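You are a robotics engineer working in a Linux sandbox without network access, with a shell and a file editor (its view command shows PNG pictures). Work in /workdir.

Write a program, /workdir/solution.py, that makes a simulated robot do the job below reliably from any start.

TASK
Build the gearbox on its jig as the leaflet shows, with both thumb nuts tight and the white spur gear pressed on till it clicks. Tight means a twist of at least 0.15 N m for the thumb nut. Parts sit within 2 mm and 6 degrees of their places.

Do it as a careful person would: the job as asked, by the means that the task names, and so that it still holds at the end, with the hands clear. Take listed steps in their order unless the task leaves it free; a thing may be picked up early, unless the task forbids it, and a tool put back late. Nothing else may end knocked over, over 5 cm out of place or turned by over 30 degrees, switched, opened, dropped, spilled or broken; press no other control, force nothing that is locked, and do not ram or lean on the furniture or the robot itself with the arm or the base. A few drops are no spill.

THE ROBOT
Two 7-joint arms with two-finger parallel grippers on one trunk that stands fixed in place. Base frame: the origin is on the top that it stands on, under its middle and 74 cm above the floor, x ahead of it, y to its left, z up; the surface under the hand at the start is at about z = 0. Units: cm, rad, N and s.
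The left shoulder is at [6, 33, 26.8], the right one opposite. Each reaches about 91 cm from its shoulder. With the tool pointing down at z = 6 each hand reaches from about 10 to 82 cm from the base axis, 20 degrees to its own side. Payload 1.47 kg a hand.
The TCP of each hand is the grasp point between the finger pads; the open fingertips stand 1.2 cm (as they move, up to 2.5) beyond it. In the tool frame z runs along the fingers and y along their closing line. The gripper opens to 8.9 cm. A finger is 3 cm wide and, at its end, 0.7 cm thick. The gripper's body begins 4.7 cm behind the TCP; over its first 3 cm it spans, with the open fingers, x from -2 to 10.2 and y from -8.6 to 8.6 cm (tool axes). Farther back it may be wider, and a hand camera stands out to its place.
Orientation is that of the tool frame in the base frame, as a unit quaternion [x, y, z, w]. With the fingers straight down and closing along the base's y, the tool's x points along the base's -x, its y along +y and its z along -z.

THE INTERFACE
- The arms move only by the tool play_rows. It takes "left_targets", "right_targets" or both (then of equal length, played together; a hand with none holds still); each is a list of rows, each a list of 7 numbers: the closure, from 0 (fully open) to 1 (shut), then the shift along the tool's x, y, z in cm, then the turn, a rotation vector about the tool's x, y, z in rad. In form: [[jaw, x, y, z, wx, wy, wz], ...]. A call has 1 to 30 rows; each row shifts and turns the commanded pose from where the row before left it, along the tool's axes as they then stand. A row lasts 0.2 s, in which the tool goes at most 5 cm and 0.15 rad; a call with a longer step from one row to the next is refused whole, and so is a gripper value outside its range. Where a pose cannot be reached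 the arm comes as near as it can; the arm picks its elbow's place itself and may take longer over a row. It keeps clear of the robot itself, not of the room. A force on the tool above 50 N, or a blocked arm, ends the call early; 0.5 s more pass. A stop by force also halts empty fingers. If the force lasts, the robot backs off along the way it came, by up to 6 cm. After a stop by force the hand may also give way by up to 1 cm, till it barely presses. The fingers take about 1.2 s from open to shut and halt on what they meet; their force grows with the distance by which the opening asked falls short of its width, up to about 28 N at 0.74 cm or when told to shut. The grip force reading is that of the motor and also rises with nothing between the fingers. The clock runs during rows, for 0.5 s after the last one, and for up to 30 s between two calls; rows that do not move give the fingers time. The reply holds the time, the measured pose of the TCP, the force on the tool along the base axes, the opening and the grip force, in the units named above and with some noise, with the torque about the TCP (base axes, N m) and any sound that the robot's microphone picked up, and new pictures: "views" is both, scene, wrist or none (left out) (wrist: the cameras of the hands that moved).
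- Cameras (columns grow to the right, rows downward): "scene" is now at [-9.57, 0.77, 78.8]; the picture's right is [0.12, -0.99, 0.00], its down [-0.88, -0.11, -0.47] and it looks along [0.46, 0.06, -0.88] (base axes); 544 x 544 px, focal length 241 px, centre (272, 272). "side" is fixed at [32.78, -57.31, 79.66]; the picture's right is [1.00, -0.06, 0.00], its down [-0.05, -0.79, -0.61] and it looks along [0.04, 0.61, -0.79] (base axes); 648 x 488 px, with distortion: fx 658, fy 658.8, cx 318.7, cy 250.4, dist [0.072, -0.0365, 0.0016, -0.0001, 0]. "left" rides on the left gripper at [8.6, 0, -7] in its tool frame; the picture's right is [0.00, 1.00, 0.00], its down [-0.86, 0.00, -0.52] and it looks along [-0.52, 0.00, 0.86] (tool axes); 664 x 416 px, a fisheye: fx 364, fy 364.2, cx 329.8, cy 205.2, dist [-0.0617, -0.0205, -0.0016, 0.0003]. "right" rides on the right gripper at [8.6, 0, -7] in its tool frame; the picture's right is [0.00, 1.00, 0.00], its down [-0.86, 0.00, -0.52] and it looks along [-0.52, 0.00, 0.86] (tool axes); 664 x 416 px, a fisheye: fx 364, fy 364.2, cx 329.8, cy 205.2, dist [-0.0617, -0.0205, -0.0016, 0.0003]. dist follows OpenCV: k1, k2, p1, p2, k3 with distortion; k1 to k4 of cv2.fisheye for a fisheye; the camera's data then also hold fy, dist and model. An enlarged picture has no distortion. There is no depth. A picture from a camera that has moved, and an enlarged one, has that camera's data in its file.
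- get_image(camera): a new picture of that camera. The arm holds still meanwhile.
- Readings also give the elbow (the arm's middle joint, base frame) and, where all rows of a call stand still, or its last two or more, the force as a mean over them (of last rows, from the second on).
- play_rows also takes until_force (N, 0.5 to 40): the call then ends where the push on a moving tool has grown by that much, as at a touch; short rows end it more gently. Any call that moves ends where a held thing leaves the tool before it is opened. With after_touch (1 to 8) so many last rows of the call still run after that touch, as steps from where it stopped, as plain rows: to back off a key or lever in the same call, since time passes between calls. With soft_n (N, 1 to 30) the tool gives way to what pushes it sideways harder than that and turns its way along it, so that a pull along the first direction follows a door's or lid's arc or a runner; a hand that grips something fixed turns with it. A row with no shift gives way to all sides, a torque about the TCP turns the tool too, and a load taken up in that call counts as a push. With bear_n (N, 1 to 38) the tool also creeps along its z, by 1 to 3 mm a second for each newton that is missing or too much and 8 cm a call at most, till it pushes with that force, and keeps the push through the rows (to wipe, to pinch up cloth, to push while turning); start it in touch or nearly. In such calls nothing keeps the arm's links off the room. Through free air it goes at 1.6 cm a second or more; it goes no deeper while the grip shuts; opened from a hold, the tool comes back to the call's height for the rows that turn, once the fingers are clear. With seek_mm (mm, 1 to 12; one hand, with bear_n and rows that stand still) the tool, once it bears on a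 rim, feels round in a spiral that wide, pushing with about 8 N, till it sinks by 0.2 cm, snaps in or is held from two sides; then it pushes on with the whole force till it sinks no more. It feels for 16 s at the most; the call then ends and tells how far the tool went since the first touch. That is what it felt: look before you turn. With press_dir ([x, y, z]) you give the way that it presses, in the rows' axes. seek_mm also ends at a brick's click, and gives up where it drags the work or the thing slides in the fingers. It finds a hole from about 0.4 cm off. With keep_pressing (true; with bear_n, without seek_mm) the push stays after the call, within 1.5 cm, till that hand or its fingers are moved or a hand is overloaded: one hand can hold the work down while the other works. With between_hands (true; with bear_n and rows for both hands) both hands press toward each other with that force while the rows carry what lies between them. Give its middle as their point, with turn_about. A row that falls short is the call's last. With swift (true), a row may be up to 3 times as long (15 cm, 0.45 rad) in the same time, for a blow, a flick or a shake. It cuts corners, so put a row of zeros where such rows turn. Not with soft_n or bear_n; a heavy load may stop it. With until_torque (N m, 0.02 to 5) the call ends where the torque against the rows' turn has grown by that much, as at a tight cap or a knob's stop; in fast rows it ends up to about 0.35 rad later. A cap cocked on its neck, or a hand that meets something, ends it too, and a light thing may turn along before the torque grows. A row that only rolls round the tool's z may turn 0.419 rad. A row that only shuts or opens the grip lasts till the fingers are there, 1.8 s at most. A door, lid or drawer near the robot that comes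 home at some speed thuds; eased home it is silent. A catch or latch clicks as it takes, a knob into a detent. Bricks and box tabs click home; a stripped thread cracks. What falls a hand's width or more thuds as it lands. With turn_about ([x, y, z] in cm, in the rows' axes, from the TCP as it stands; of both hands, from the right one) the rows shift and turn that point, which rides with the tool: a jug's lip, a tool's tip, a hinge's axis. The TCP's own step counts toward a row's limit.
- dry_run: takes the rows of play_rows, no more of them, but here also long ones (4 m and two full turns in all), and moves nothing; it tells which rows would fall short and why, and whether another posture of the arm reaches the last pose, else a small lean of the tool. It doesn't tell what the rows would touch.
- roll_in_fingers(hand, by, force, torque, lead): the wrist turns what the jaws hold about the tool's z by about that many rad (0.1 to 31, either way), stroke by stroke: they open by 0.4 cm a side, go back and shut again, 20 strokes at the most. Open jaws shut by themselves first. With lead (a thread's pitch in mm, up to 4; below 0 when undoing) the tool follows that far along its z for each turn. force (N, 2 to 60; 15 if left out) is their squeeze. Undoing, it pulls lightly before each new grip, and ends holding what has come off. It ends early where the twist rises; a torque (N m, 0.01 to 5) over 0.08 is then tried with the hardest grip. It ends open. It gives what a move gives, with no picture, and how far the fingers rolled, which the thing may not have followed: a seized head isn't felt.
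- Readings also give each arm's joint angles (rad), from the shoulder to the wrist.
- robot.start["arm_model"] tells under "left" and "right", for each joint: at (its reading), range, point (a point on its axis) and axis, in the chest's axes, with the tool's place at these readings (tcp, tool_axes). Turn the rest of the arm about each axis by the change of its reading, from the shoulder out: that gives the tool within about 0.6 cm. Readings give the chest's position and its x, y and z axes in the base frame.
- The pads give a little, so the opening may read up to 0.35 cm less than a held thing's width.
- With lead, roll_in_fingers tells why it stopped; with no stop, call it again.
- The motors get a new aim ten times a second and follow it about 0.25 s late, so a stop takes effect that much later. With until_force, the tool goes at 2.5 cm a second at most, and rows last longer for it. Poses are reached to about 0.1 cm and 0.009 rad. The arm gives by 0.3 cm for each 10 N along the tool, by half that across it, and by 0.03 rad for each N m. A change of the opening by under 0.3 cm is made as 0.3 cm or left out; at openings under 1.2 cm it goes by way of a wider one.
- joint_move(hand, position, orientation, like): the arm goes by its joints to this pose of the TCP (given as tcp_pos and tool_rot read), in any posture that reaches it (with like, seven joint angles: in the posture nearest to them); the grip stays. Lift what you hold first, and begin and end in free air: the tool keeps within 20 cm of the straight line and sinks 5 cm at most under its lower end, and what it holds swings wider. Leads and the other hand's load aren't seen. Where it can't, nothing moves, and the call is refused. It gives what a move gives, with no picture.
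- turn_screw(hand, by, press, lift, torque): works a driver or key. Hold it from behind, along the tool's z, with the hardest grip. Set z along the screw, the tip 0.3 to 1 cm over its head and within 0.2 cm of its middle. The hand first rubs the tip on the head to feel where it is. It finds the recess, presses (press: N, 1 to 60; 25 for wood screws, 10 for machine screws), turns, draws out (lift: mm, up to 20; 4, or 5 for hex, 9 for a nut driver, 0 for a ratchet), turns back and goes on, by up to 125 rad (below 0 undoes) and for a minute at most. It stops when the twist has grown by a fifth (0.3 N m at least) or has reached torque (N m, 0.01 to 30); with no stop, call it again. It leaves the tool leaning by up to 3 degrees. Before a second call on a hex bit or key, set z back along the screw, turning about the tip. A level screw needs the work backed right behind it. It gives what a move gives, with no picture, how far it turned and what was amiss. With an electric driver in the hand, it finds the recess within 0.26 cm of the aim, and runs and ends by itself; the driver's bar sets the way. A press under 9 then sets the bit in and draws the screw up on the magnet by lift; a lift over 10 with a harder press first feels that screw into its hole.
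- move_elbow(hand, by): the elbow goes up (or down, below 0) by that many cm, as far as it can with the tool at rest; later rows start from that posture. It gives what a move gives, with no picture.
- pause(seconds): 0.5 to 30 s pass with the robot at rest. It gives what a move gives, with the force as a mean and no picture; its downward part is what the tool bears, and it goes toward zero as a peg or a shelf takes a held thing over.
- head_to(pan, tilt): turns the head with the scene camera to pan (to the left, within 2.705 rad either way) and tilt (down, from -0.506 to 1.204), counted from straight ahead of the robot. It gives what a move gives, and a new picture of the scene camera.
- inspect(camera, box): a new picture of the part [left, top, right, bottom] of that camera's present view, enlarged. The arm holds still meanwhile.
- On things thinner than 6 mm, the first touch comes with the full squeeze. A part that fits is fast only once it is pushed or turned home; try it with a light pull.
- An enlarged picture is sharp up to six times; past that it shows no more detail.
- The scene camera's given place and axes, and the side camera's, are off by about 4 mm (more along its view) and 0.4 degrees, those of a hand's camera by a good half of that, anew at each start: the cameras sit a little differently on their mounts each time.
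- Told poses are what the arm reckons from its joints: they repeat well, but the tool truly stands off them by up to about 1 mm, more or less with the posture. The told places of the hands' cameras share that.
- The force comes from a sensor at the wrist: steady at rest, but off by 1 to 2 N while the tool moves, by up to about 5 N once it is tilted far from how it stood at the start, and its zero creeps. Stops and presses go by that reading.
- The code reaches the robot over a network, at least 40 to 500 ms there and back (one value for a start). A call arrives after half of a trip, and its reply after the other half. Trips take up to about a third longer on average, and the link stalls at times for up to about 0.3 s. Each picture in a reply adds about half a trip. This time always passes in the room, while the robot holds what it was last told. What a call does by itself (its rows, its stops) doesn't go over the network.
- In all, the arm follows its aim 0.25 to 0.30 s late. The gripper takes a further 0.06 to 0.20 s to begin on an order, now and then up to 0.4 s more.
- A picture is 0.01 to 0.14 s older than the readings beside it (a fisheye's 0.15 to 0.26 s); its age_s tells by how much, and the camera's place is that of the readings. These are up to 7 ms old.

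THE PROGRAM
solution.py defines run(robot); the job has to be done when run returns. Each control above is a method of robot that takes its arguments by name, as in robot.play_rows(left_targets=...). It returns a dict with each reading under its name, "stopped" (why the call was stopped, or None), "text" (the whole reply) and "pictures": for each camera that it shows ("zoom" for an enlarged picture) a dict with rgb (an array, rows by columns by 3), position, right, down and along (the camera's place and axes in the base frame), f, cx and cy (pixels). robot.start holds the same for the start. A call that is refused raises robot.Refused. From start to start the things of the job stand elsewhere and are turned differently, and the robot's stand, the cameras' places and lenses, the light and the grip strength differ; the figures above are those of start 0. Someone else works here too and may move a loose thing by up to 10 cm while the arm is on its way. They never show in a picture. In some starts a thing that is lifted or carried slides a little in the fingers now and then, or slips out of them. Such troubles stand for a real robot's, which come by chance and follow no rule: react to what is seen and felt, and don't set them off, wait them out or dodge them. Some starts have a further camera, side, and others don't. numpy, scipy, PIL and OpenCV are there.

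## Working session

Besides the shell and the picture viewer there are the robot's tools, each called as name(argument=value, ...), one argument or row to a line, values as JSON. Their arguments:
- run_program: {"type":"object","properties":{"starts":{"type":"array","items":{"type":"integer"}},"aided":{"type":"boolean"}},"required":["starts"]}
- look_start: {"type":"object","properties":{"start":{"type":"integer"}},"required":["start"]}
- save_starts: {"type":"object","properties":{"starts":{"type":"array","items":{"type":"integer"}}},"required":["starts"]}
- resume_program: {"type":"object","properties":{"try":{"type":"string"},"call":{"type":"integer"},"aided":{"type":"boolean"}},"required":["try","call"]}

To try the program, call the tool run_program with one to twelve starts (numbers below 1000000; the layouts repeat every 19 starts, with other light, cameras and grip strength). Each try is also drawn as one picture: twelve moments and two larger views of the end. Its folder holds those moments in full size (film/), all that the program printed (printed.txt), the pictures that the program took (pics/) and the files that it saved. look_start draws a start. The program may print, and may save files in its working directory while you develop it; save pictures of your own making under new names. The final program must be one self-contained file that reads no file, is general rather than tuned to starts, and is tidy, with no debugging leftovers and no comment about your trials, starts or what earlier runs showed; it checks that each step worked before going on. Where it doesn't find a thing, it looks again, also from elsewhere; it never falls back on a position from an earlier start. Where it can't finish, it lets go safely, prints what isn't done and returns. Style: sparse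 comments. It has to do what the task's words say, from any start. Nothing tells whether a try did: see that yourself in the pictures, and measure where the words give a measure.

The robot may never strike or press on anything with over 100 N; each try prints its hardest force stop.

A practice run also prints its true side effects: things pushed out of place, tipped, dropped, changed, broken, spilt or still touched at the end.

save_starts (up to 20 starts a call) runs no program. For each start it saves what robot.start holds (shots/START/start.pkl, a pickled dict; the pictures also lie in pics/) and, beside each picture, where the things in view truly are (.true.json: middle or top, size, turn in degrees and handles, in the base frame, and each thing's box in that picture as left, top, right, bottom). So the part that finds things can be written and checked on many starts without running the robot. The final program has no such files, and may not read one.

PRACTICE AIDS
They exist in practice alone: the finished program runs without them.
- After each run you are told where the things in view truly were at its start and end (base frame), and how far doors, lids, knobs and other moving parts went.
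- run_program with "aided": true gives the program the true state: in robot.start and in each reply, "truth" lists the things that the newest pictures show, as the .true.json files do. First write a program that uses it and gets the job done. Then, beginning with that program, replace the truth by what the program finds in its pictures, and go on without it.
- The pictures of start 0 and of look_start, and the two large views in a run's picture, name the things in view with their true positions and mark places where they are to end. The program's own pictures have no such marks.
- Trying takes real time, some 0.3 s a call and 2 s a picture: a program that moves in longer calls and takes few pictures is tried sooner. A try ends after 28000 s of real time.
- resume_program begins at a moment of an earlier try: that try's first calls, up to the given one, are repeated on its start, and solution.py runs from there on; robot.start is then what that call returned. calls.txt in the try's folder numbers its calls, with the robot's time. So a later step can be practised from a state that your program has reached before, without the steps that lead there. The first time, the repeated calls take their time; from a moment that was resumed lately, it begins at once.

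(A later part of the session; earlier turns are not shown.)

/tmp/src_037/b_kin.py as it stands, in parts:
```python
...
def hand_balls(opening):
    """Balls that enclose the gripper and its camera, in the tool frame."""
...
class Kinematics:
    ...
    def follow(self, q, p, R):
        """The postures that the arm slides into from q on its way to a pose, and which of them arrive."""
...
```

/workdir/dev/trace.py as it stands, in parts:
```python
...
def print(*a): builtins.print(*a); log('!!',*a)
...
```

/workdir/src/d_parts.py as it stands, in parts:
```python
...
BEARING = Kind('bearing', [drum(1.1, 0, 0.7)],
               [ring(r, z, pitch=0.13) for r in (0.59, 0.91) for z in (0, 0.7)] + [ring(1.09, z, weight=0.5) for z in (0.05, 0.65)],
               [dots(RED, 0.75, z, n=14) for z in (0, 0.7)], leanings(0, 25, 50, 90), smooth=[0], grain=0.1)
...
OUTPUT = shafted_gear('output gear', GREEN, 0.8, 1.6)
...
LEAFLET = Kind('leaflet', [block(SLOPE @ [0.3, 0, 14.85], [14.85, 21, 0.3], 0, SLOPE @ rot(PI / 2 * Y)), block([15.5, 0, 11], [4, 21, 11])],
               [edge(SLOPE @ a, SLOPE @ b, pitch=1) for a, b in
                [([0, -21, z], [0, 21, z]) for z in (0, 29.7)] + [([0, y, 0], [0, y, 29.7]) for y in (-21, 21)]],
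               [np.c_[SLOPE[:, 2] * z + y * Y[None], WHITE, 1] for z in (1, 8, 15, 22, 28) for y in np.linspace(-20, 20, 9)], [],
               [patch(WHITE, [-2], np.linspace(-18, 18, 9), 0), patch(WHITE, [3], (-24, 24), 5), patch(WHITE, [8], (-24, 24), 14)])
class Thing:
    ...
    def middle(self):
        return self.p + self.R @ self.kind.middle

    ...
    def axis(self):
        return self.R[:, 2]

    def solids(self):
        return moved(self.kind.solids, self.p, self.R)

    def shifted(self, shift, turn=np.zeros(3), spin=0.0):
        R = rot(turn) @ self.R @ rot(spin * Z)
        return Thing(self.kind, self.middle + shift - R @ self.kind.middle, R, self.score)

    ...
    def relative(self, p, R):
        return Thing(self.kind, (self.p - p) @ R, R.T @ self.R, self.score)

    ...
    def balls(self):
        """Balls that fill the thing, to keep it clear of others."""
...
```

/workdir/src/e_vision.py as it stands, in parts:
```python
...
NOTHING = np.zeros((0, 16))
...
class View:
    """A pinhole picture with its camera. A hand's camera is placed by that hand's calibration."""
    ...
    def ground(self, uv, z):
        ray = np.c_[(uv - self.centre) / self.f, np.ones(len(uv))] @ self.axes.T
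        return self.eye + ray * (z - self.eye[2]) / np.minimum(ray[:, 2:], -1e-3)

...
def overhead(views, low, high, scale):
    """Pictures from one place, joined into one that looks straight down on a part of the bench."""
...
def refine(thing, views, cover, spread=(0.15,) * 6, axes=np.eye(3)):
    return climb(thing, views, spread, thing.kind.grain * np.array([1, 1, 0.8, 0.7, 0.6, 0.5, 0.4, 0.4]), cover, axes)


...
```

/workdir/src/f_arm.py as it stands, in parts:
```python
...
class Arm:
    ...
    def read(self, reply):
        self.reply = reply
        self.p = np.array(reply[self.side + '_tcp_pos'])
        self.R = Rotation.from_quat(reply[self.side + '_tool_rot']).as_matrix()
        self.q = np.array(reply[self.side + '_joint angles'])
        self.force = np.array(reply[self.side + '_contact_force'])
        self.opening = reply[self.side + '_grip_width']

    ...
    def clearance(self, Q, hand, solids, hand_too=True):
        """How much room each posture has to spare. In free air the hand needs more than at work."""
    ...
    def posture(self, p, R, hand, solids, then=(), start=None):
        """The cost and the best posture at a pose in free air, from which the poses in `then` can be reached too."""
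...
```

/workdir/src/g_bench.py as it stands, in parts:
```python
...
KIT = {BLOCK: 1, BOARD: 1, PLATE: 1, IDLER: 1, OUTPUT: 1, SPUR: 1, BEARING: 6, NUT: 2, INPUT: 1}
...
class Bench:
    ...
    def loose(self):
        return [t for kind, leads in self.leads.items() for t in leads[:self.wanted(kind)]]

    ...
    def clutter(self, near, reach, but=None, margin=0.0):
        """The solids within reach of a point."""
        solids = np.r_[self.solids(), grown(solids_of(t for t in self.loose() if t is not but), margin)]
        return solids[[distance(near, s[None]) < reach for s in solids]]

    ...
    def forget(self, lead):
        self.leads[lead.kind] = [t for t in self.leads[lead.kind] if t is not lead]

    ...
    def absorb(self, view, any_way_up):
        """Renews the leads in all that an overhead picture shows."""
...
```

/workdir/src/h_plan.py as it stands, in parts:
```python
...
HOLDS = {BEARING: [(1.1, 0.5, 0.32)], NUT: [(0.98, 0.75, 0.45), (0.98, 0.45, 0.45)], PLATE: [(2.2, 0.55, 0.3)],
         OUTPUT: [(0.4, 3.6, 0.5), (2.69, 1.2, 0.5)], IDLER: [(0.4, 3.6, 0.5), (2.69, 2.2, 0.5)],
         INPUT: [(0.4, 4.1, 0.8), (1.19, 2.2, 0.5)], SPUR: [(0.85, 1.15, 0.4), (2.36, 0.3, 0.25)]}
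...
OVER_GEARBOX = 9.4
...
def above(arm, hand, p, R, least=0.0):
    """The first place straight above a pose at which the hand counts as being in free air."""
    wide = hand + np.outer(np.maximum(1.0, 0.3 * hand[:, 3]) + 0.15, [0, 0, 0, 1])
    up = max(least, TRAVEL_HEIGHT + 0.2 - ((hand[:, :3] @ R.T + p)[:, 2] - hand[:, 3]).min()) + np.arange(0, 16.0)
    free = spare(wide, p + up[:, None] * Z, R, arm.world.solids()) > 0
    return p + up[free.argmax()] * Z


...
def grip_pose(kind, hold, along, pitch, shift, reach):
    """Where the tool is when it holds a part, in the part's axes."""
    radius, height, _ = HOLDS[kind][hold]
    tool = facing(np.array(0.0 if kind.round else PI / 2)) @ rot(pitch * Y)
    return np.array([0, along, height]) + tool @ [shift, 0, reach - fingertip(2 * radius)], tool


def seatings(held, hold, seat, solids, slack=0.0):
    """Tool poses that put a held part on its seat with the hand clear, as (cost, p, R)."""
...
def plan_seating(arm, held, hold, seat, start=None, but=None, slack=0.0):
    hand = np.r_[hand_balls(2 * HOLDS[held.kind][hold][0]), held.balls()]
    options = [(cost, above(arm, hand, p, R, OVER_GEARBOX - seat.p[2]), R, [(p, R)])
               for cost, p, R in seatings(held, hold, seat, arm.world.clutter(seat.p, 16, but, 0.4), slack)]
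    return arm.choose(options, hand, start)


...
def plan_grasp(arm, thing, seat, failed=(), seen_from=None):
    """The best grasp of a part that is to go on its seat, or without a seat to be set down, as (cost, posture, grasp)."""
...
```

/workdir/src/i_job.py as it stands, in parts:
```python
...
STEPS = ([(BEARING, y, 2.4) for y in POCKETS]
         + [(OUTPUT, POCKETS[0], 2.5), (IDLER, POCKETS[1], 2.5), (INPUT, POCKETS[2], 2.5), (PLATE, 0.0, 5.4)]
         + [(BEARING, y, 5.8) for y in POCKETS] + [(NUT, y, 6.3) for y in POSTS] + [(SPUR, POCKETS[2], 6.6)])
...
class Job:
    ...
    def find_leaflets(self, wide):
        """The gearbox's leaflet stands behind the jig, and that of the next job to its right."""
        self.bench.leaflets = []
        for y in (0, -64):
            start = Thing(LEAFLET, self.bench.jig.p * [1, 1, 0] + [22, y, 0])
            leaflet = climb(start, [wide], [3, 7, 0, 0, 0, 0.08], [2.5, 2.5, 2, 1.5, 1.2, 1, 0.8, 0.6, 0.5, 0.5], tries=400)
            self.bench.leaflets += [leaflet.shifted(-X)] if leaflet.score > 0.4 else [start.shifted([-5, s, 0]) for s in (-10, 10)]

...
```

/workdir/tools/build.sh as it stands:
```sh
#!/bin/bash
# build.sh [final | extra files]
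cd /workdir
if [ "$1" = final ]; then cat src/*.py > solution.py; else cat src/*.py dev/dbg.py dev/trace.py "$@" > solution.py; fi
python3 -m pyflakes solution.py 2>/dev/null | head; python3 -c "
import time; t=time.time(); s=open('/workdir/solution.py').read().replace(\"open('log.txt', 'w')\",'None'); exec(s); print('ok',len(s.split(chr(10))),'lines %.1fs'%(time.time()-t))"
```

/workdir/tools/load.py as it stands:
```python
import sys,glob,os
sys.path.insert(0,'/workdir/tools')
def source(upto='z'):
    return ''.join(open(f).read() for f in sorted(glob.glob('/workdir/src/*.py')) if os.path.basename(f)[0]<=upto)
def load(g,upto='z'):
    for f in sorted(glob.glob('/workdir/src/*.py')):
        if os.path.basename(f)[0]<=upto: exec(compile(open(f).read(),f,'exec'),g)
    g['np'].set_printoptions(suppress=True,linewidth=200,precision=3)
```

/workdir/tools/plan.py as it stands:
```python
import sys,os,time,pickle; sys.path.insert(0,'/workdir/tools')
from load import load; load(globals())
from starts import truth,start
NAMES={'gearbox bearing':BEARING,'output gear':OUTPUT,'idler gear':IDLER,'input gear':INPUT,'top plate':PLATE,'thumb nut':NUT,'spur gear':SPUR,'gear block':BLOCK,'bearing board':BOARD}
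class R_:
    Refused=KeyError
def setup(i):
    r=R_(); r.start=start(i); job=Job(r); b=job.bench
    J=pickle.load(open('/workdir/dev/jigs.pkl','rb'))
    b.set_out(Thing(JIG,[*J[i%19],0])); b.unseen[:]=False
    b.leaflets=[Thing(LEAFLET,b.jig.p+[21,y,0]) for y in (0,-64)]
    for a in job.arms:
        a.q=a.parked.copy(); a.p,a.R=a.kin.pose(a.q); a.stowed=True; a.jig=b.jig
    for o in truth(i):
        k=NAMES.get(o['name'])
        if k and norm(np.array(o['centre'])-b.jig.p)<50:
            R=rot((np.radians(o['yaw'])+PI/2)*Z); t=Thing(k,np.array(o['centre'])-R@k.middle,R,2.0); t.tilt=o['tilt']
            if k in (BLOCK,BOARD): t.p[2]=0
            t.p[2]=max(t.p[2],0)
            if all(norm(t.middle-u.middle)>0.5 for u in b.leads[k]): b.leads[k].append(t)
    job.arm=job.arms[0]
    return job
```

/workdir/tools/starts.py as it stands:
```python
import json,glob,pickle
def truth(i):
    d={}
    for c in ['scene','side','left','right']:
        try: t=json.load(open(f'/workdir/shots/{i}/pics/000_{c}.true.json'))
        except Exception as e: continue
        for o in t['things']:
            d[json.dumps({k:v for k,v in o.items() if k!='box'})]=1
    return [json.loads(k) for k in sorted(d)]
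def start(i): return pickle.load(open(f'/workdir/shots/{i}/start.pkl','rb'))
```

```bash
cd /workdir; cat > /tmp/s2.py <<'E'
exec(open('/workdir/tools/plan.py').read())
job=setup(1027); b=job.bench
print([(o['name'],o['centre']) for o in truth(1027) if 'leaflet' in o['name']])
print([(t.kind.name,t.middle.round(1)) for t in b.loose()])
b.leads[BEARING]=b.leads[BEARING][:3]
for s in STEPS[:3]: b.built.append(job.seat(job.arm,s))
step=STEPS[3]; arm=job.arms[0]; kind=OUTPUT
def row():
    s=''
    for pitch in (0,0.05,-0.05,0.2,-0.2):
        tcp,tool=grip_pose(kind,0,0,pitch,0,HOLDS[kind][0][2])
        held=Thing(kind,np.zeros(3)).relative(tcp,tool)
        c=plan_seating(arm,held,0,job.seat(arm,step))[0]
        s+=' %4.1f'%c if np.isfinite(c) else '   --'
    return s
print(row())
for dx in (-3,-2,-1,0):
    b.leaflets=[Thing(LEAFLET,b.jig.p+[21+dx,y,0]) for y in (0,-64)]
    print(dx,row())
b.leaflets=[Thing(LEAFLET,b.jig.p+[21,y,0]) for y in (0,-64)]
thing=b.leads[OUTPUT][0]
for a in job.arms:
    seat=job.seat(a,step)
    cost,q,g=plan_grasp(a,thing,seat)
    print(a.side,cost,q is not None and (g.direct,g.R[:,2].round(2),q.round(2),plan_seating(a,thing.relative(g.p,g.R),0,seat,q,thing)[0]))
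# which options
tcp,tool=grip_pose(kind,0,0,0,0,HOLDS[kind][0][2]); held=Thing(kind,np.zeros(3)).relative(tcp,tool); seat=job.seat(arm,step)
hand = np.r_[hand_balls(0.8), held.balls()]
for cost,p,R in seatings(held,0,seat,b.clutter(seat.p,16,thing,0.4)):
    hi=above(arm,hand,p,R,OVER_GEARBOX-seat.p[2]); c,q=arm.posture(hi,R,hand,b.solids(),[(p,R)])
    print(round(cost,2),np.degrees(np.arctan2(R[1,0],R[0,0])).round(),hi.round(1),round(c,2),None if q is None else (q.round(2),arm.clearance(q[None],hand,b.solids()).round(2)))
E
python3 /tmp/s2.py; cat src/b_kin.py
```

```text
[]
[('top plate', array([ 7.6, 55.7,  0.5])), ('idler gear', array([12. , 18. ,  2.1])), ('output gear', array([34.9, 36.2,  2.1])), ('spur gear', array([32.8, 25.1,  0.8])), ('bearing', array([21.6, 53.5,  1.7])), ('bearing', array([22.3, 58.3,  1.7])), ('bearing', array([26.4, 52.9,  1.7])), ('bearing', array([27. , 57.7,  1.7])), ('bearing', array([31.2, 52.3,  1.7])), ('bearing', array([31.8, 57. ,  1.7])), ('thumb nut', array([15.1, 30.6,  0.6])), ('thumb nut', array([37.7, 12. ,  0.6])), ('input gear', array([49.2, 11.4,  2.6]))]
  1.5  1.7  1.2  1.2  0.8
-3   1.5  1.7  1.2  1.2  0.8
-2   1.5  1.7  1.2  1.2  0.8
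-1   1.5  1.7  1.2  1.2  0.8
0   1.5  1.7  1.2  1.2  0.8
left 1.2783763046583383 (True, array([ 0.,  0., -1.]), array([-0.05, -0.39, -0.07,  2.85, -0.04,  0.68,  0.2 ]), np.float64(1.476753108590919))
right 2.0198105580639556 (True, array([ 0.05,  0.19, -0.98]), array([ 1.13,  0.98,  0.07,  1.  , -0.03,  0.97, -0.15]), np.float64(0.40970137639810233))
0.0 0.0 [24.5 27.4 15. ] 1.6 (array([ 0.89, -1.21, -0.59,  2.99, -0.57,  1.34,  0.8 ]), array([2.02]))
0.0 15.0 [24.5 27.4 15. ] 1.57 (array([ 1.05, -1.32, -0.72,  2.97, -0.7 ,  1.45,  1.2 ]), array([2.01]))
0.0 30.0 [24.5 27.4 15. ] 1.57 (array([ 1.04, -1.31, -0.71,  2.97, -0.69,  1.44,  1.45]), array([2.02]))
0.0 45.0 [24.5 27.4 15. ] 1.57 (array([ 1.02, -1.3 , -0.7 ,  2.97, -0.68,  1.43,  1.7 ]), array([2.03]))
0.0 60.0 [24.5 27.4 15. ] 1.57 (array([ 1.01, -1.29, -0.69,  2.97, -0.67,  1.42,  1.95]), array([2.01]))
0.0 75.0 [24.5 27.4 15. ] 1.65 (array([ 1.18, -1.43, -0.8 ,  2.95, -0.79,  1.56,  2.35]), array([2.01]))
0.0 90.0 [24.5 27.4 15. ] 1.6 (array([ 1.04, -1.31, -0.72,  2.97, -0.69,  1.44,  2.5 ]), array([2.04]))
0.0 105.0 [24.5 27.4 15. ] 1.61 (array([ 1.03, -1.3 , -0.7 ,  2.97, -0.68,  1.43,  2.75]), array([2.01]))
0.0 120.0 [24.5 27.4 15. ] 1.85 (array([ 0.95, -1.25, -0.65,  2.98, -0.62,  1.38,  2.95]), array([2.01]))
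0.0 135.0 [24.5 27.4 15. ] 1.72 (array([ 1.34, -1.6 , -0.88,  2.93, -0.9 ,  1.73, -2.75]), array([2.03]))
0.0 150.0 [24.5 27.4 15. ] 1.83 (array([ 0.97, -1.26, -0.66,  2.98, -0.63,  1.39, -2.8 ]), array([1.03]))
0.0 165.0 [24.5 27.4 15. ] 1.98 (array([ 1.13, -1.39, -0.78,  2.96, -0.76,  1.52, -2.4 ]), array([0.6]))
0.0 180.0 [24.5 27.4 15. ] 1.77 (array([ 1.06, -1.32, -0.73,  2.97, -0.71,  1.45, -2.2 ]), array([1.32]))
0.0 -165.0 [24.5 27.4 15. ] 1.58 (array([ 0.98, -1.27, -0.67,  2.98, -0.65,  1.4 , -2.  ]), array([2.04]))
0.0 -150.0 [24.5 27.4 15. ] 1.61 (array([ 0.91, -1.22, -0.61,  2.99, -0.59,  1.35, -1.8 ]), array([2.01]))
0.0 -135.0 [24.5 27.4 15. ] 1.58 (array([ 0.95, -1.25, -0.65,  2.98, -0.62,  1.38, -1.5 ]), array([2.01]))
0.0 -120.0 [24.5 27.4 15. ] 1.58 (array([ 0.94, -1.24, -0.64,  2.98, -0.61,  1.37, -1.25]), array([2.03]))
0.0 -105.0 [24.5 27.4 15. ] 1.58 (array([ 1.11, -1.36, -0.76,  2.96, -0.74,  1.5 , -0.85]), array([2.02]))
0.0 -90.0 [24.5 27.4 15. ] 1.55 (array([ 1.03, -1.31, -0.71,  2.97, -0.69,  1.44, -0.65]), array([2.01]))
0.0 -75.0 [24.5 27.4 15. ] 1.54 (array([ 1.02, -1.29, -0.7 ,  2.97, -0.67,  1.42, -0.4 ]), array([2.02]))
0.0 -60.0 [24.5 27.4 15. ] 1.53 (array([ 1.  , -1.28, -0.69,  2.98, -0.66,  1.41, -0.15]), array([2.03]))
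0.0 -45.0 [24.5 27.4 15. ] 1.54 (array([ 0.99, -1.27, -0.68,  2.98, -0.65,  1.4 ,  0.1 ]), array([2.01]))
0.0 -30.0 [24.5 27.4 15. ] 1.55 (array([ 0.98, -1.26, -0.67,  2.98, -0.64,  1.39,  0.35]), array([2.01]))
0.0 -15.0 [24.5 27.4 15. ] 1.59 (array([ 0.9 , -1.22, -0.6 ,  2.99, -0.58,  1.35,  0.55]), array([2.04]))


# ---------------------------------------------------------------- the arm's geometry

# Balls round the left arm's links, from its shoulder, with all joints at zero. The right arm mirrors it.
LINKS = [
    (0, np.r_[[[0, 0, -26.8, 6.5], [-7.5, 0, -24, 2.5]], chain([0, 0, -22], [0, 0, -10], 4, 5.1)]),
    (1, chain([0, 0, -5], [0, 0.5, 0], 2, 6.2)),
    (2, np.r_[chain([0, -7, 0], [0, -7, 11], 3, 5.8), chain([0, -3.5, 13], [0, 0, 15], 2, 5.8)]),
    (3, np.r_[chain([0, 0, 20], [2.6, -0.25, 24.6], 2, 5.8), [[5.25, -0.5, 29.3, 6.6]]]),
    (4, np.r_[chain([5.25, 6.5, 29.3], [-2.5, 6.5, 41], 3, 5.4), chain([-2.5, 2.5, 43], [-2.5, 0, 46], 2, 5.2)]),
    (5, np.r_[chain([-2.5, 0, 50], [-2.5, 4, 57], 3, 4.8), chain([-2.5, 5, 63.6], [-2.5, -0.5, 63.6], 2, 5.0)]),
    (6, chain([-10.1, 0, 62], [-10.1, 0, 71], 3, 4.8)),
]


def hand_balls(opening):
    """Balls that enclose the gripper and its camera, in the tool frame."""
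    face, tip = opening / 2, fingertip(opening)
    balls = [chain([0, -2.2, -11], [0, 2.2, -11], 2, 4.0), chain([0, -3, -7.2], [0, 3, -7.2], 3, 2.9),
             chain([4.5, 0, -12], [9.2, 0, -8], 3, 2.3), chain([-4.3, 0, -11.5], [-4.3, 0, -8.6], 2, 2.3)]
    for s in (-1, 1):
        for back, out, r, n in [(0.16, 0.35, 0.16, 2), (0.4, 0.35, 0.42, 4), (1.2, 0.4, 0.5, 4), (2.1, 0.45, 0.58, 3),
                                (3.1, 0.6, 0.7, 3), (4.4, 1.2, 1.2, 2), (6.1, 2.4, 1.5, 2)]:
            edge = max(1.55 - r, 0.4)
            balls.append(chain([-edge, s * (face + out), tip - back], [edge, s * (face + out), tip - back], n, r))
        balls.append([[0, s * (face + 6.2) / 2, -6.4, 2.0]])
    return np.vstack(balls)


def fingertip(opening):
    """How far the fingertips stand beyond the TCP."""
    return float(np.sqrt(5.5 ** 2 - (opening / 2 - 0.9) ** 2) - 2.98)


class Kinematics:
    def __init__(self, model, chest):
        self.limits = np.array(model['range'])
        self.point, self.axis = np.array(model['point']) + chest, unit(np.array(model['axis']))
        self.tcp = np.array(model['tcp']) + chest
        self.tool = Rotation.from_matrix(np.array(model['tool_axes']).T).as_matrix()
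        R, t = self.links(-np.array(model['at']))
        self.point = np.einsum('kij,kj->ki', R[:7], self.point) + t[:7]
        self.axis = np.einsum('kij,kj->ki', R[:7], self.axis)
        self.tcp, self.tool = R[7] @ self.tcp + t[7], R[7] @ self.tool
        self.shoulder = self.point[1]
        self.owner = np.concatenate([[k] * len(b) for k, b in LINKS])
        self.balls = np.vstack([b for _, b in LINKS]) * [1, np.sign(self.shoulder[1]), 1, 1] + np.r_[self.shoulder, 0]

    def links(self, q):
        """Rotation and shift of each link, for any array of postures."""
        turns = rot(self.axis * q[..., None])
        R, t = [np.broadcast_to(np.eye(3), q.shape[:-1] + (3, 3))], [np.zeros(q.shape[:-1] + (3,))]
        for k in range(7):
            R.append(R[k] @ turns[..., k, :, :])
            t.append(t[k] + (R[k] - R[k + 1]) @ self.point[k])
        return np.stack(R, -3), np.stack(t, -2)

    def pose(self, q):
        R, t = self.links(q)
        return R[..., 7, :, :] @ self.tcp + t[..., 7, :], R[..., 7, :, :] @ self.tool

    def body(self, q, hand):
        """Middles and radii of the links' balls, followed by the hand's."""
        R, t = self.links(q)
        arm = np.einsum('...kij,kj->...ki', R[..., self.owner, :, :], self.balls[:, :3]) + t[..., self.owner, :]
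        local = hand[:, :3] @ self.tool.T + self.tcp
        tool = np.einsum('...ij,kj->...ki', R[..., 7, :, :], local) + t[..., 7:, :]
        return np.concatenate([arm, tool], -2), np.r_[self.balls[:, 3], hand[:, 3]]

    def postures(self, p, R):
        """All postures that reach a pose with the wrist bent the usual way, in steps of the last joint."""
        a = self.axis
        q7 = np.tile(np.linspace(-2.95, 2.95, 119), 2)
        branch = np.repeat([1, -1], 119)[:, None]
        R6 = R @ self.tool.T @ rot(-q7[:, None] * a[6])
        reach = p + R6 @ (self.point[5] - self.tcp) - self.shoulder
        upper, fore = self.point[3] - self.shoulder, self.point[5] - self.point[3]
        c, s = upper @ fore, upper @ np.cross(a[3], fore)
        bend = (dot(reach, reach) - upper @ upper - fore @ fore) / 2 / np.hypot(c, s)
        q4 = np.arctan2(s, c) + np.arccos(np.clip(bend, -1, 1))
        R4 = rot(q4[:, None] * a[3])
        home, a5, a6 = unit(upper + R4 @ fore), R4 @ a[4], R6 @ a[5]
        across = unit(reach) - dot(unit(reach), a6)[:, None] * a6
        k = (dot(home, a5) / np.maximum(norm(across), 1e-6))[:, None]
        forearm = k * unit(across) + branch * np.sqrt(np.clip(1 - k * k, 0, 1)) * np.cross(a6, unit(across))
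        R3 = frame(reach, forearm) @ frame(home, a5).swapaxes(1, 2)
        q1, q2 = np.arctan2(R3[:, 1, 2], R3[:, 0, 2]), np.arccos(np.clip(R3[:, 2, 2], -1, 1))
        q3 = np.arctan2(R3[:, 2, 1], -R3[:, 2, 0])
        wrist = (R3 @ R4).swapaxes(1, 2) @ R6
        m, n = wrist @ a[5], a[4] @ wrist
        q5 = np.arctan2(m @ np.cross(a[4], a[5]), m @ a[5])
        q6 = -np.arctan2(n @ np.cross(a[5], a[4]), n @ a[4])
        sense = np.sign([a[0, 2], a[1, 1], a[2, 2], 1, 1, 1, 1])
        real = (np.abs(bend) < 0.995) & (np.abs(k[:, 0]) < 1)
        q = np.vstack([np.stack([wrap(q1 + f), g * q2, wrap(q3 + f), q4, q5, q6, q7], 1)[real] * sense
                       for f, g in ((0, 1), (PI, -1))])
        return q[(self.room(q) > 0.06) & (q[:, 5] > 0.15)]

    def room(self, q):
        return np.minimum(q - self.limits[:, 0], self.limits[:, 1] - q).min(-1)

    def follow(self, q, p, R):
        """The postures that the arm slides into from q on its way to a pose, and which of them arrive."""
        q = q.copy()
        for _ in range(12):
            L, t = self.links(q)
            at = L[:, 7] @ self.tcp + t[:, 7]
            miss = np.c_[(p - at) / 30, rotvec(R @ (L[:, 7] @ self.tool).swapaxes(1, 2))]
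            if np.abs(miss).max() < 1e-3:
                break
            axes = np.einsum('nkij,kj->nki', L[:, :7], self.axis)
            points = np.einsum('nkij,kj->nki', L[:, :7], self.point) + t[:, :7]
            J = np.concatenate([np.cross(axes, at[:, None] - points) / 30, axes], 2)
            step = (J @ np.linalg.solve(J.swapaxes(1, 2) @ J + 1e-4 * np.eye(6), miss[..., None]))[..., 0]
            q += step / np.maximum(1, np.abs(step).max(1, keepdims=True) / 0.2)
        return q, (np.abs(miss).max(1) < 3e-3) & (self.room(q) > 0.03)
```

```bash
cd /workdir; python3 - <<'E'
import json,glob,numpy as np
for f in sorted(glob.glob('runs/047_start1027/pics/*.json'))[:34]:
    j=json.load(open(f)); print(f.split('/')[-1],np.round(j['position'],1),np.round(j['along'],2),round(j['f']))
print(j)
E
sed -n 1,110p src/e_vision.py
```

```text
000_left.json [-1.7 73.1 41.4] [ 0.52 -0.   -0.86] 364
000_right.json [37.6  2.9 35. ] [ 0.52 -0.   -0.86] 364
000_scene.json [-10.3   4.3  79.5] [ 0.44  0.33 -0.83] 276
000_side.json [ 27.1 -21.   88.8] [-0.08  0.58 -0.81] 603
009_scene.json [-10.3   4.3  79.5] [ 0.44  0.33 -0.83] 276
012_zoom.json [17.  26.2 19. ] [ 0.43  0.28 -0.86] 449
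014_zoom.json [28.5 23.4 18.9] [-0.26  0.45 -0.86] 447
017_zoom.json [31.7 34.9 19. ] [-0.46 -0.25 -0.85] 450
019_zoom.json [20.4 38.5 18.9] [ 0.23 -0.47 -0.85] 449
026_zoom.json [16.9 27.  19. ] [ 0.45  0.24 -0.86] 449
031_zoom.json [20.1 38.4 19.1] [ 0.26 -0.45 -0.86] 449
033_zoom.json [31.7 35.6 19. ] [-0.44 -0.28 -0.85] 449
036_zoom.json [29.3 24.  19. ] [-0.29  0.43 -0.86] 449
047_scene.json [-10.3   4.3  79.5] [ 0.44  0.33 -0.83] 276
048_zoom.json [-10.3   4.3  79.5] [ 0.44  0.33 -0.83] 1022
049_zoom.json [-10.3   4.3  79.5] [ 0.44  0.33 -0.83] 1202
050_zoom.json [-10.3   4.3  79.5] [ 0.44  0.33 -0.83] 1329
051_zoom.json [-10.3   4.3  79.5] [ 0.44  0.33 -0.83] 1211
052_zoom.json [-10.3   4.3  79.5] [ 0.44  0.33 -0.83] 1341
053_zoom.json [-10.3   4.3  79.5] [ 0.44  0.33 -0.83] 1472
054_zoom.json [-10.3   4.3  79.5] [ 0.44  0.33 -0.83] 1341
055_zoom.json [-10.3   4.3  79.5] [ 0.44  0.33 -0.83] 1458
056_zoom.json [-10.3   4.3  79.5] [ 0.44  0.33 -0.83] 1598
060_zoom.json [25.5 18.9 22.8] [-0.26  0.45 -0.86] 518
074_zoom.json [27.4 56.8 25.3] [-0.52 -0.   -0.86] 454
077_zoom.json [39.8 47.4 17.7] [-0.45  0.26 -0.85] 1753
081_zoom.json [38.6 56.5 16.4] [-0.45 -0.26 -0.85] 2070
087_zoom.json [38.7 56.6 16.7] [-0.45 -0.26 -0.85] 1780
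094_zoom.json [24.5 35.8 14. ] [-0.   -0.5  -0.87] 970
107_zoom.json [24.5 36.  19.5] [-0.   -0.52 -0.85] 1612
110_zoom.json [19.  63.1 17.9] [ 0.13 -0.5  -0.86] 1755
114_zoom.json [27.7 59.7 16.4] [-0.36 -0.37 -0.86] 2053
120_zoom.json [27.7 59.7 16.7] [-0.36 -0.37 -0.86] 1778
123_zoom.json [26.7 39.2 13.8] [-0.13 -0.49 -0.86] 957
{'position': [26.67, 39.22, 13.78], 'right': [0.966, -0.2582, 0.0025], 'down': [-0.2236, -0.8316, 0.5085], 'along': [-0.1292, -0.4918, -0.8611], 'f': 957.0, 'cx': 331.2, 'cy': 115.1, 'age_s': 0.211}


# ---------------------------------------------------------------- seeing

NOTHING = np.zeros((0, 16))


def ramp(v, low, high):
    return np.clip((v - low) / (high - low), 0, 1)


def smoothed(image, sigma):
    return cv2.GaussianBlur(image, (0, 0), sigma)


def sample(image, uv):
    flat = uv.reshape(-1, uv.shape[-2], 2).astype(np.float32)
    return cv2.remap(image, flat, None, cv2.INTER_LINEAR).reshape(uv.shape[:-1] + image.shape[2:])


def doubled(t):
    """The normal to an image direction, at twice its angle, so that its sign does not matter."""
    t = unit(t)
    return np.stack([t[..., 1] ** 2 - t[..., 0] ** 2, -2 * t[..., 0] * t[..., 1]], -1)


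class View:
    """A pinhole picture with its camera. A hand's camera is placed by that hand's calibration."""

    def __init__(self, picture, arm=None):
        self.rgb, self.f, self.arm = picture['rgb'], picture['f'], arm
        self.centre = np.array([picture['cx'], picture['cy']]) - 0.5
        self.size = np.array(self.rgb.shape[1::-1])
        self.eye = np.array(picture['position'], float)
        self.axes = Rotation.from_matrix(np.array([picture['right'], picture['down'], picture['along']]).T).as_matrix()
        self.blockers = np.zeros((0, 3)), np.zeros(0)
        self.tint, self.cache = 0.3, {}
        if arm is not None:
            self.tool = arm.p.copy(), self.axes @ CAMERA_AXES.T
            self.place()

    def place(self):
        self.eye, self.axes = self.arm.camera(*self.tool)

    def project(self, points):
        v = (points - self.eye) @ self.axes
        return self.f * v[..., :2] / np.maximum(v[..., 2:], 0.1) + self.centre

    def ground(self, uv, z):
        ray = np.c_[(uv - self.centre) / self.f, np.ones(len(uv))] @ self.axes.T
        return self.eye + ray * (z - self.eye[2]) / np.minimum(ray[:, 2:], -1e-3)

    def scale(self, point):
        return self.f / max((point - self.eye) @ self.axes[:, 2], 1)

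    def lines_up(self, a, b, within):
        return norm(self.project(a.middle) - self.project(b.middle)) < within * self.scale(a.middle)

    def sees(self, points, cover=NOTHING):
        uv = self.project(points)
        return (((uv > 2) & (uv < self.size - 3)).all(1) & ~hidden(points, self.eye, cover)
                & ~behind_balls(points, self.eye, *self.blockers))

    def colours(self):
        if 'colours' not in self.cache:
            rgb = smoothed(self.rgb.astype(np.float32), 1.0)
            logs = np.log(rgb + 6)
            u, v, light = logs[..., 0] - logs[..., 1], logs[..., 1] - logs[..., 2], rgb.max(2) / np.median(rgb.max(2))
            grey = pale = ramp(np.hypot(u, v - 0.03), 0.24, 0.14)
            if self.arm is None:  # Close by, the hand's shadow would spoil the comparison with the surroundings.
                width = int(2.5 * self.f / self.eye[2])
                palest = cv2.dilate(smoothed(rgb[..., 1] * grey, width / 25), np.ones((width, width), np.uint8))
                pale = grey * ramp(rgb[..., 1] / (palest + 1), 0.8, 0.92)
            self.cache['colours'] = [
                ramp(v - 0.5 * np.minimum(u, 0.25), 0.3, 0.46) * ramp(u, -0.16, -0.06) * ramp(u, 0.6, 0.45),
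                ramp(v + 0.3 * u, 0.08, 0.2) * ramp(u, -0.1, -0.2),
                ramp(v, -0.2, -0.33) * ramp(u, -0.15, -0.3), ramp(u, 0.38, 0.58) * ramp(v, 0.55, 0.35),
                grey, ramp(np.hypot(u, v - 0.03), 0.34, 0.24) * ramp(light, 1.1, 1.35), grey * ramp(light, 1.1, 0.8),
                grey * ramp(rgb.max(2) / np.percentile(rgb.max(2), 90), 0.33, 0.48), pale]
        return self.cache['colours']

    def slopes(self, sigma):
        """Edge strength by direction, and the same evened out so that faint edges count like bold ones."""
        sigma = 1.5 ** max(0, round(np.log(sigma / 0.8) / np.log(1.5))) * 0.8
        if sigma not in self.cache:
            image = smoothed(np.sqrt(self.rgb.astype(np.float32) + 4), sigma)
            gx, gy = (cv2.Sobel(image, cv2.CV_32F, *d) for d in ((1, 0), (0, 1)))
            xx, yy, xy = dot(gx, gx), dot(gy, gy), dot(gx, gy)
            raw = np.dstack([xx - yy, 2 * xy]) / np.float32(max(np.percentile(xx + yy, 40), 0.02 / sigma ** 2))
            strength = norm(raw)
            peak = smoothed(cv2.dilate(strength, np.ones((int(3 * sigma) | 1,) * 2, np.uint8)), sigma / 2)
            self.cache[sigma] = raw, raw / (peak + 8)[..., None]
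        return self.cache[sigma]

    def pooled(self, grain, point, kind):
        """Edge directions and the colours of a kind of thing, spread over `grain` cm at the depth of a point."""
        scale = self.scale(point)
        fine, pool = max(0.8, 0.022 * scale, 0.2 * grain * scale), 1.3 ** round(np.log(grain * scale) / np.log(1.3))
        shrink, used = max(1, int(pool / 1.5)), {int(c) for c in np.r_[kind.paint, kind.halo][:, 3]}

        def small(m):
            whole = m[:len(m) // shrink * shrink, :m.shape[1] // shrink * shrink]
            return cv2.resize(whole, None, fx=1 / shrink, fy=1 / shrink, interpolation=cv2.INTER_AREA)

        if ('edges', pool) not in self.cache:
            field = smoothed(small(self.slopes(fine)[1]), pool / shrink) * np.float32(np.hypot(pool, fine) / fine)
            self.cache['edges', pool] = field / np.maximum(1, norm(field) / 0.9)[..., None]
        for c in used:
            if (c, pool) not in self.cache:
                self.cache[c, pool] = smoothed(2 * small(self.colours()[c]) - 1, 0.5 * pool / shrink)
```

```bash
cd /workdir; cat > /tmp/s3.py <<'E'
exec(open('/workdir/tools/plan.py').read())
import json
def pic(n):
    j=json.load(open('/workdir/runs/047_start1027/pics/%s.json'%n)); j['rgb']=cv2.imread('/workdir/runs/047_start1027/pics/%s.png'%n)[...,::-1].copy(); return j
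job=setup(1027); b=job.bench; b.leads={k:[] for k in KIT}
def view(n):
    v=View(pic(n)); m,r=(np.concatenate(v) for v in zip(*(a.balls() for a in job.arms))); v.blockers=m,r-0.5; return v
views=[view('047_scene')]+[view('%03d_zoom'%n) for n in range(48,57)]
job.find_leaflets(views[0]); print([(l.p.round(1),l.score) for l in b.leaflets])
seen = refine(b.jig, [overhead(views, b.jig.p - 16, b.jig.p + 16, 16)], NOTHING, [0.5, 0.5, 0, 0, 0, 0])
for v in views: v.eye+=b.jig.p-seen.p
b.unseen[:]=True
b.absorb(overhead(views,b.spots.min(0),b.spots.max(0),16),False)
def show():
    for k,l in b.leads.items(): print('  ',k.name,[(t.middle.round(1).tolist(),round(t.score,2)) for t in l[:KIT[k]+2]])
show()
for n in ('060_zoom','074_zoom'):
    v=View(pic(n)); p=v.ground(v.size[None]/2,0.6)[0]; print(n,p)
    b.absorb(overhead([v],p-17,p+17,16),False); show()
pickle.dump({k.name:[(t.p,t.R,t.score) for t in l] for k,l in b.leads.items()},open('/tmp/leads.pkl','wb'))
E
python3 /tmp/s3.py
```

```text
[(array([42.1, 39.1,  0. ]), np.float64(0.7502158949879197)), (array([ 46.2, -33.8,   0. ]), np.float64(0.7861400056312753))]
   gear block [([17.0, 7.1, 0.6], np.float64(1.42)), ([36.5, -9.0, 0.6], np.float64(1.19))]
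   bearing board [([26.8, 55.5, 0.6], np.float64(1.41)), ([18.7, 9.1, 0.6], np.float64(1.08)), ([36.8, -6.7, 0.6], np.float64(1.04))]
   top plate []
   idler gear [([11.9, 17.9, 2.0], np.float64(0.82))]
   output gear [([34.9, 36.2, 2.1], np.float64(1.06))]
   spur gear [([32.8, 25.1, 0.8], np.float64(1.08)), ([29.9, 55.2, 2.4], np.float64(0.63))]
   bearing [([31.2, 52.3, 1.6], np.float64(1.34)), ([27.1, 57.7, 1.6], np.float64(1.32)), ([26.4, 53.0, 1.6], np.float64(1.31)), ([31.8, 57.1, 1.6], np.float64(1.31)), ([22.3, 58.4, 1.6], np.float64(1.29)), ([21.6, 53.5, 1.7], np.float64(1.15))]
   thumb nut [([37.7, 12.0, 0.6], np.float64(1.39))]
   input gear [([49.2, 11.4, 2.6], np.float64(0.73)), ([25.6, -9.0, 2.5], np.float64(0.57)), ([43.5, 18.9, 2.6], np.float64(0.57))]
060_zoom [14.515 38.83   0.6  ]
   gear block [([17.0, 7.1, 0.6], np.float64(1.42)), ([36.5, -9.0, 0.6], np.float64(1.19))]
   bearing board [([26.8, 55.5, 0.6], np.float64(1.41)), ([18.7, 9.1, 0.6], np.float64(1.08)), ([36.8, -6.7, 0.6], np.float64(1.04))]
   top plate []
   idler gear [([11.9, 17.9, 2.0], np.float64(0.82))]
   output gear [([34.9, 36.2, 2.1], np.float64(1.06)), ([18.6, 35.4, 2.9], np.float64(0.28)), ([22.0, 44.0, 2.7], np.float64(0.25))]
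   spur gear [([32.8, 25.1, 0.8], np.float64(1.08)), ([29.9, 55.2, 2.4], np.float64(0.63))]
   bearing [([31.2, 52.3, 1.6], np.float64(1.34)), ([27.1, 57.7, 1.6], np.float64(1.32)), ([26.4, 53.0, 1.6], np.float64(1.31)), ([31.8, 57.1, 1.6], np.float64(1.31)), ([22.3, 58.4, 1.6], np.float64(1.29)), ([21.6, 53.5, 1.7], np.float64(1.15))]
   thumb nut [([37.7, 12.0, 0.6], np.float64(1.39)), ([15.2, 30.7, 0.6], np.float64(1.27))]
   input gear [([49.2, 11.4, 2.6], np.float64(0.73)), ([25.6, -9.0, 2.5], np.float64(0.57)), ([43.5, 18.9, 2.6], np.float64(0.57))]
074_zoom [12.363 56.588  0.6  ]
   gear block [([17.0, 7.1, 0.6], np.float64(1.42)), ([36.5, -9.0, 0.6], np.float64(1.19))]
   bearing board [([26.8, 55.5, 0.6], np.float64(1.41)), ([18.7, 9.1, 0.6], np.float64(1.08)), ([36.8, -6.7, 0.6], np.float64(1.04))]
   top plate [([7.8, 55.5, 0.4], np.float64(1.44))]
   idler gear [([11.9, 17.9, 2.0], np.float64(0.82))]
   output gear [([34.9, 36.2, 2.1], np.float64(1.06)), ([18.6, 35.4, 2.9], np.float64(0.28))]
   spur gear [([32.8, 25.1, 0.8], np.float64(1.08)), ([29.9, 55.2, 2.4], np.float64(0.63))]
   bearing [([31.2, 52.3, 1.6], np.float64(1.34)), ([31.8, 57.1, 1.6], np.float64(1.31)), ([27.4, 57.5, 1.6], np.float64(1.28)), ([22.5, 58.2, 1.7], np.float64(1.24)), ([21.9, 53.3, 1.8], np.float64(1.24)), ([26.7, 52.7, 1.7], np.float64(1.2))]
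   thumb nut [([37.7, 12.0, 0.6], np.float64(1.39)), ([15.2, 30.7, 0.6], np.float64(1.27))]
   input gear [([49.2, 11.4, 2.6], np.float64(0.73)), ([25.6, -9.0, 2.5], np.float64(0.57)), ([43.5, 18.9, 2.6], np.float64(0.57))]
```

```bash
cd /workdir; cat > /tmp/s4.py <<'E'
exec(open('/workdir/tools/plan.py').read())
job=setup(1027); b=job.bench
L=pickle.load(open('/tmp/leads.pkl','rb'))
b.leads={k:[Thing(k,*t) for t in L[k.name]] for k in KIT}
b.leaflets=[Thing(LEAFLET,np.array(p)) for p in ([42.1,39.1,0],[46.2,-33.8,0])]
b.leads[BEARING]=b.leads[BEARING][3:]
for s in STEPS[:3]: b.built.append(job.seat(job.arm,s))
step=STEPS[3]; arm=job.arms[0]; kind=OUTPUT
print(arm.kin.limits.round(2).tolist())
thing=b.leads[OUTPUT][0]
for a in job.arms:
    seat=job.seat(a,step)
    cost,q,g=plan_grasp(a,thing,seat)
    print(a.side,cost,q is not None and (g.direct,g.R[:,2].round(2),q.round(2),plan_seating(a,thing.relative(g.p,g.R),0,seat,q,thing)[0]))
    if a is arm: held=thing.relative(g.p,g.R); q0=q
b.forget(thing)
print('held',held.p,held.axis)
for dx in (-0.3,-0.2,-0.1,0,0.1):
  for dz in (-0.2,0,0.2):
    seat=job.seat(arm,step).shifted(np.array([dx,0,0]))
    h=held.shifted(np.array([0,0,dz]))
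    c,q,o=plan_seating(arm,h,0,seat,q0,slack=0.14)
    print(dx,dz,len(seatings(h,0,seat,b.clutter(seat.p,16,None,0.4),0.14)),round(c,2),None if q is None else (q.round(2),arm.kin.follow(q[None],*o[3][0])[0].round(2)))
E
python3 /tmp/s4.py
```

```text
[[-3.05, 3.05], [-2.02, 2.06], [-3.05, 3.05], [-0.05, 3.16], [-3.05, 3.05], [-1.66, 3.11], [-3.05, 3.05]]
left 1.2807340136433791 (True, array([-0.,  0., -1.]), array([-0.04, -0.39, -0.08,  2.85, -0.05,  0.68,  0.15]), np.float64(1.4812463187555762))
right 2.0196610899518546 (True, array([ 0.06,  0.19, -0.98]), array([ 1.09,  0.98,  0.15,  1.  , -0.13,  0.97, -0.05]), np.float64(0.41631598183032037))
held [-0.     0.     5.597] [-0.  0. -1.]
-0.3 -0.2 24 1.57 (array([ 1.07, -1.35, -0.74,  2.98, -0.72,  1.48,  0.7 ]), array([[ 1.  , -1.23, -1.  ,  3.1 , -0.99,  1.25,  0.7 ]]))
-0.3 0 24 1.54 (array([ 1.06, -1.34, -0.72,  2.98, -0.7 ,  1.47,  0.95]), array([[ 0.99, -1.22, -0.97,  3.1 , -0.96,  1.24,  0.95]]))
-0.3 0.2 24 1.51 (array([ 1.05, -1.33, -0.71,  2.97, -0.69,  1.46,  1.2 ]), array([[ 0.98, -1.21, -0.95,  3.1 , -0.94,  1.23,  1.2 ]]))
-0.2 -0.2 24 1.54 (array([ 1.06, -1.34, -0.73,  2.98, -0.71,  1.46,  0.95]), array([[ 0.99, -1.21, -0.99,  3.1 , -0.97,  1.23,  0.96]]))
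-0.2 0 24 1.52 (array([ 1.05, -1.33, -0.72,  2.97, -0.7 ,  1.46,  1.2 ]), array([[ 0.98, -1.2 , -0.96,  3.1 , -0.95,  1.22,  1.21]]))
-0.2 0.2 24 1.51 (array([ 1.05, -1.33, -0.71,  2.97, -0.69,  1.46,  1.2 ]), array([[ 0.98, -1.21, -0.95,  3.1 , -0.94,  1.23,  1.2 ]]))
-0.1 -0.2 24 1.53 (array([ 1.05, -1.32, -0.73,  2.98, -0.71,  1.45,  1.2 ]), array([[ 0.98, -1.19, -0.98,  3.1 , -0.96,  1.21,  1.21]]))
-0.1 0 24 1.51 (array([ 0.98, -1.27, -0.66,  2.98, -0.64,  1.4 ,  1.4 ]), array([[ 0.91, -1.12, -0.88,  3.11, -0.87,  1.14,  1.41]]))
-0.1 0.2 24 1.48 (array([ 0.98, -1.27, -0.66,  2.98, -0.64,  1.4 ,  1.4 ]), array([[ 0.91, -1.13, -0.88,  3.11, -0.87,  1.15,  1.41]]))
0 -0.2 24 1.52 (array([ 0.98, -1.27, -0.67,  2.98, -0.65,  1.39,  1.4 ]), array([[ 0.91, -1.1 , -0.9 ,  3.11, -0.88,  1.12,  1.41]]))
0 0 24 1.48 (array([ 0.98, -1.27, -0.67,  2.98, -0.64,  1.4 ,  1.4 ]), array([[ 0.91, -1.11, -0.89,  3.11, -0.88,  1.13,  1.41]]))
0 0.2 24 1.45 (array([ 0.98, -1.27, -0.66,  2.97, -0.64,  1.4 ,  1.4 ]), array([[ 0.92, -1.12, -0.88,  3.1 , -0.87,  1.14,  1.41]]))
0.1 -0.2 24 1.48 (array([ 0.98, -1.26, -0.68,  2.98, -0.65,  1.39,  1.4 ]), array([[ 0.92, -1.1 , -0.9 ,  3.11, -0.89,  1.12,  1.41]]))
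0.1 0 24 1.45 (array([ 0.98, -1.26, -0.67,  2.98, -0.65,  1.39,  1.4 ]), array([[ 0.92, -1.11, -0.89,  3.1 , -0.88,  1.13,  1.41]]))
0.1 0.2 24 1.42 (array([ 0.91, -1.21, -0.6 ,  2.98, -0.58,  1.35,  0.55]), array([[ 0.84, -1.05, -0.79,  3.11, -0.78,  1.07,  0.56]]))
```

```bash
cd /workdir; cat dev/trace.py | head -70; cat /tmp/y.py; cat > /tmp/z.py <<'E'
LIMIT=480
_insert0=Job.insert
def _insert(self,arm,step):
    ok=_insert0(self,arm,step)
    if not ok:
        seat=self.seat(arm,step)
        print('held',arm.held.p.round(2),arm.held.axis.round(3),'hold',arm.hold,'seat',seat.p.round(2),seat.axis.round(3))
        for k,l in self.bench.leads.items(): print('  ',k.name,[(t.middle.round(1).tolist(),round(float(t.score),2)) for t in l[:KIT[k]+1]])
        print('seatings',len(seatings(arm.held,arm.hold,seat,self.bench.clutter(seat.p,16,None,0.4),0.14)))
        import pickle
        pickle.dump(dict(leads={k.name:[(t.p,t.R,t.score) for t in l] for k,l in self.bench.leads.items()},held=(arm.held.p,arm.held.R),seat=(seat.p,seat.R),q=arm.q,leaflets=[(t.p,t.R) for t in self.bench.leaflets],jig=(self.bench.jig.p,self.bench.jig.R)),open('state.pkl','wb'))
        global LIMIT
        LIMIT=0
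    return ok
Job.insert=_insert
E
tools/build.sh /tmp/z.py
```

```text
# ---- tracing, development only
def _t(t): return '%s%s t%.0f s%.2f'%(t.kind.name[:5],np.round(t.middle,2),np.degrees(tilt_of(t.axis)),t.score) if isinstance(t,Thing) else str(t)
def _wrap(owner,name,show,pre=None):
    f=owner[name] if isinstance(owner,dict) else getattr(owner,name)
    def g(*a,**k):
        t0=time.time()
        if pre: SPY.tag=pre(*a,**k); log('> '+SPY.tag)
        r=f(*a,**k); s=show and show(r,*a,**k)
        if s: log(' %s: %s (%.1fs)'%(name,s,time.time()-t0))
        return r
    owner.__setitem__(name,g) if isinstance(owner,dict) else setattr(owner,name,g)
def _true(t):
    T=[o for o in SPY.truth if t.kind.name in o['name'] and 'board' not in o['name']]
    if not T: return ''
    o=min(T,key=lambda o:norm(o['centre']-t.middle)); return ' TRUE d%s t%s'%(np.round(t.middle-o['centre'],2),o['tilt'])
def _save(view,things):
    pickle.dump([(t.kind.name,t.p,t.R,t.score) for t in things]+[(view.eye,view.axes,view.blockers)],open('f%04d_%d.pkl'%(SPY.n,len(SPY.__dict__.setdefault('fits',[]))),'wb')); SPY.fits.append(0)
G_=globals()
_wrap(G_,'locate',lambda r,k,v,*a:_save(v,[r]) or _t(r)+_true(r))
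_wrap(G_,'sharpen',lambda r,t,v,c:len(v)>1 and (_save(v[-1],[r]) or _t(r)+_true(r)))
_wrap(G_,'plan_grasp',lambda r,a,t,*x,**k:'%s %.2f '%(a.side,r[0])+('hold %d open %.1f direct %d pitch %.2f tilt %.2f'%(r[2].hold,r[2].opening,r[2].direct,np.arccos(np.clip(-r[2].R[:,2]@t.axis,-1,1)),tilt_of(-r[2].R[:,2])) if r[2] else ''))
_wrap(Bench,'absorb',lambda r,b,v,*a:' '.join('%s[%s]'%(k.name[:5],' '.join('%.0f,%.0f,%.1f:%.2f'%(*t.middle,t.score) for t in L[:b.wanted(k)+1])) for k,L in b.leads.items())+' unseen %d'%b.unseen.sum())
_wrap(Job,'find_jig',lambda r,j:_t(j.bench.jig)+str([_t(l) for l in j.bench.leaflets]))
_wrap(Job,'use',lambda r,j,a:not a.__dict__.get('told') and (a.__dict__.update(told=1) or '%s %s %s mount %s'%(a.side,np.round(a.jig.p,3),np.round(rotvec(a.jig.R)*100,2),np.round(a.mount*[1,1,1,100,100,100],2))+str(np.round(a.jig.shares,2))))
_wrap(Job,'survey',lambda r,j,**k:'err %s'%j.scene_error,lambda *a,**k:'survey')
_wrap(Job,'glance',None,lambda j,p,*a,**k:'glance %s'%p)
_wrap(Job,'mount',lambda *a:'DONE',lambda j,s:'MOUNT '+describe(s))
_wrap(Job,'take',None,lambda j,l,s:'take '+_t(l))
_wrap(Job,'close_on',None,lambda j,a,t,g:'close %s'%g.p)
_wrap(Job,'drag',lambda *a:'dragged',lambda j,t:'drag '+_t(t))
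_wrap(Job,'put_down',None,lambda j,a:'put_down')
_wrap(Job,'insert',lambda r,*a:str(r),lambda j,a,s:'insert '+s[0].name)
_wrap(Job,'check_hold',lambda v,j,a,*x:_save(v,[a.held.carried(a.p,a.R)]) or 'in tool %s axis %s s%.2f'%(a.held.p,np.round(a.held.axis,3),a.held.score)+_true(a.held.carried(a.p,a.R)))
_wrap(Job,'assembly',lambda r,j,a,v:'d %s yaw %.4f'%(r.p-a.jig.p,rotvec(r.R@a.jig.R.T)[2]))
_wrap(Job,'line_up',lambda r,*a:'goal %s'%r[0])
_wrap(Job,'height_on_seat',lambda r,*a:'%.2f'%r+' '+_t(G_['_rated'])+_true(G_['_rated']),lambda j,a,s,*x:'in_place '+s[0].name)
_wrap(Job,'make_good',lambda r,*a:str(r),lambda j,s:'make_good')
_wrap(Job,'mesh',lambda r,j,a,p,R:'felt %s'%(r-p))
_wrap(G_,'rated',lambda r,*a:G_.update(_rated=r))
_wrap(Job,'recover',None,lambda j,t:'recover')
for n_ in('press_bearing','press_spur','tighten'): _wrap(Job,n_,lambda r,*a:str(r))
_run=run
def print(*a): builtins.print(*a); log('!!',*a)
def run(robot):
    global SPY
    SPY=Spy(robot); t0=time.time()
    try: _run(SPY)
    except BaseException: log(traceback.format_exc()); builtins.print(traceback.format_exc()[-400:])
    log('real %.0f'%(time.time()-t0))
_wrap(Job,'search_near',None,lambda j,t:'search_near '+_t(t))
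_after=Arm.after
def after_(s,r):
    if r['time']>G_.get('LIMIT',2300): raise SystemError('too long')
    return _after(s,r)
Arm.after=after_
LIMIT=2800
ok 2201 lines 0.3s
!! ok 2201 lines 0.3s
```

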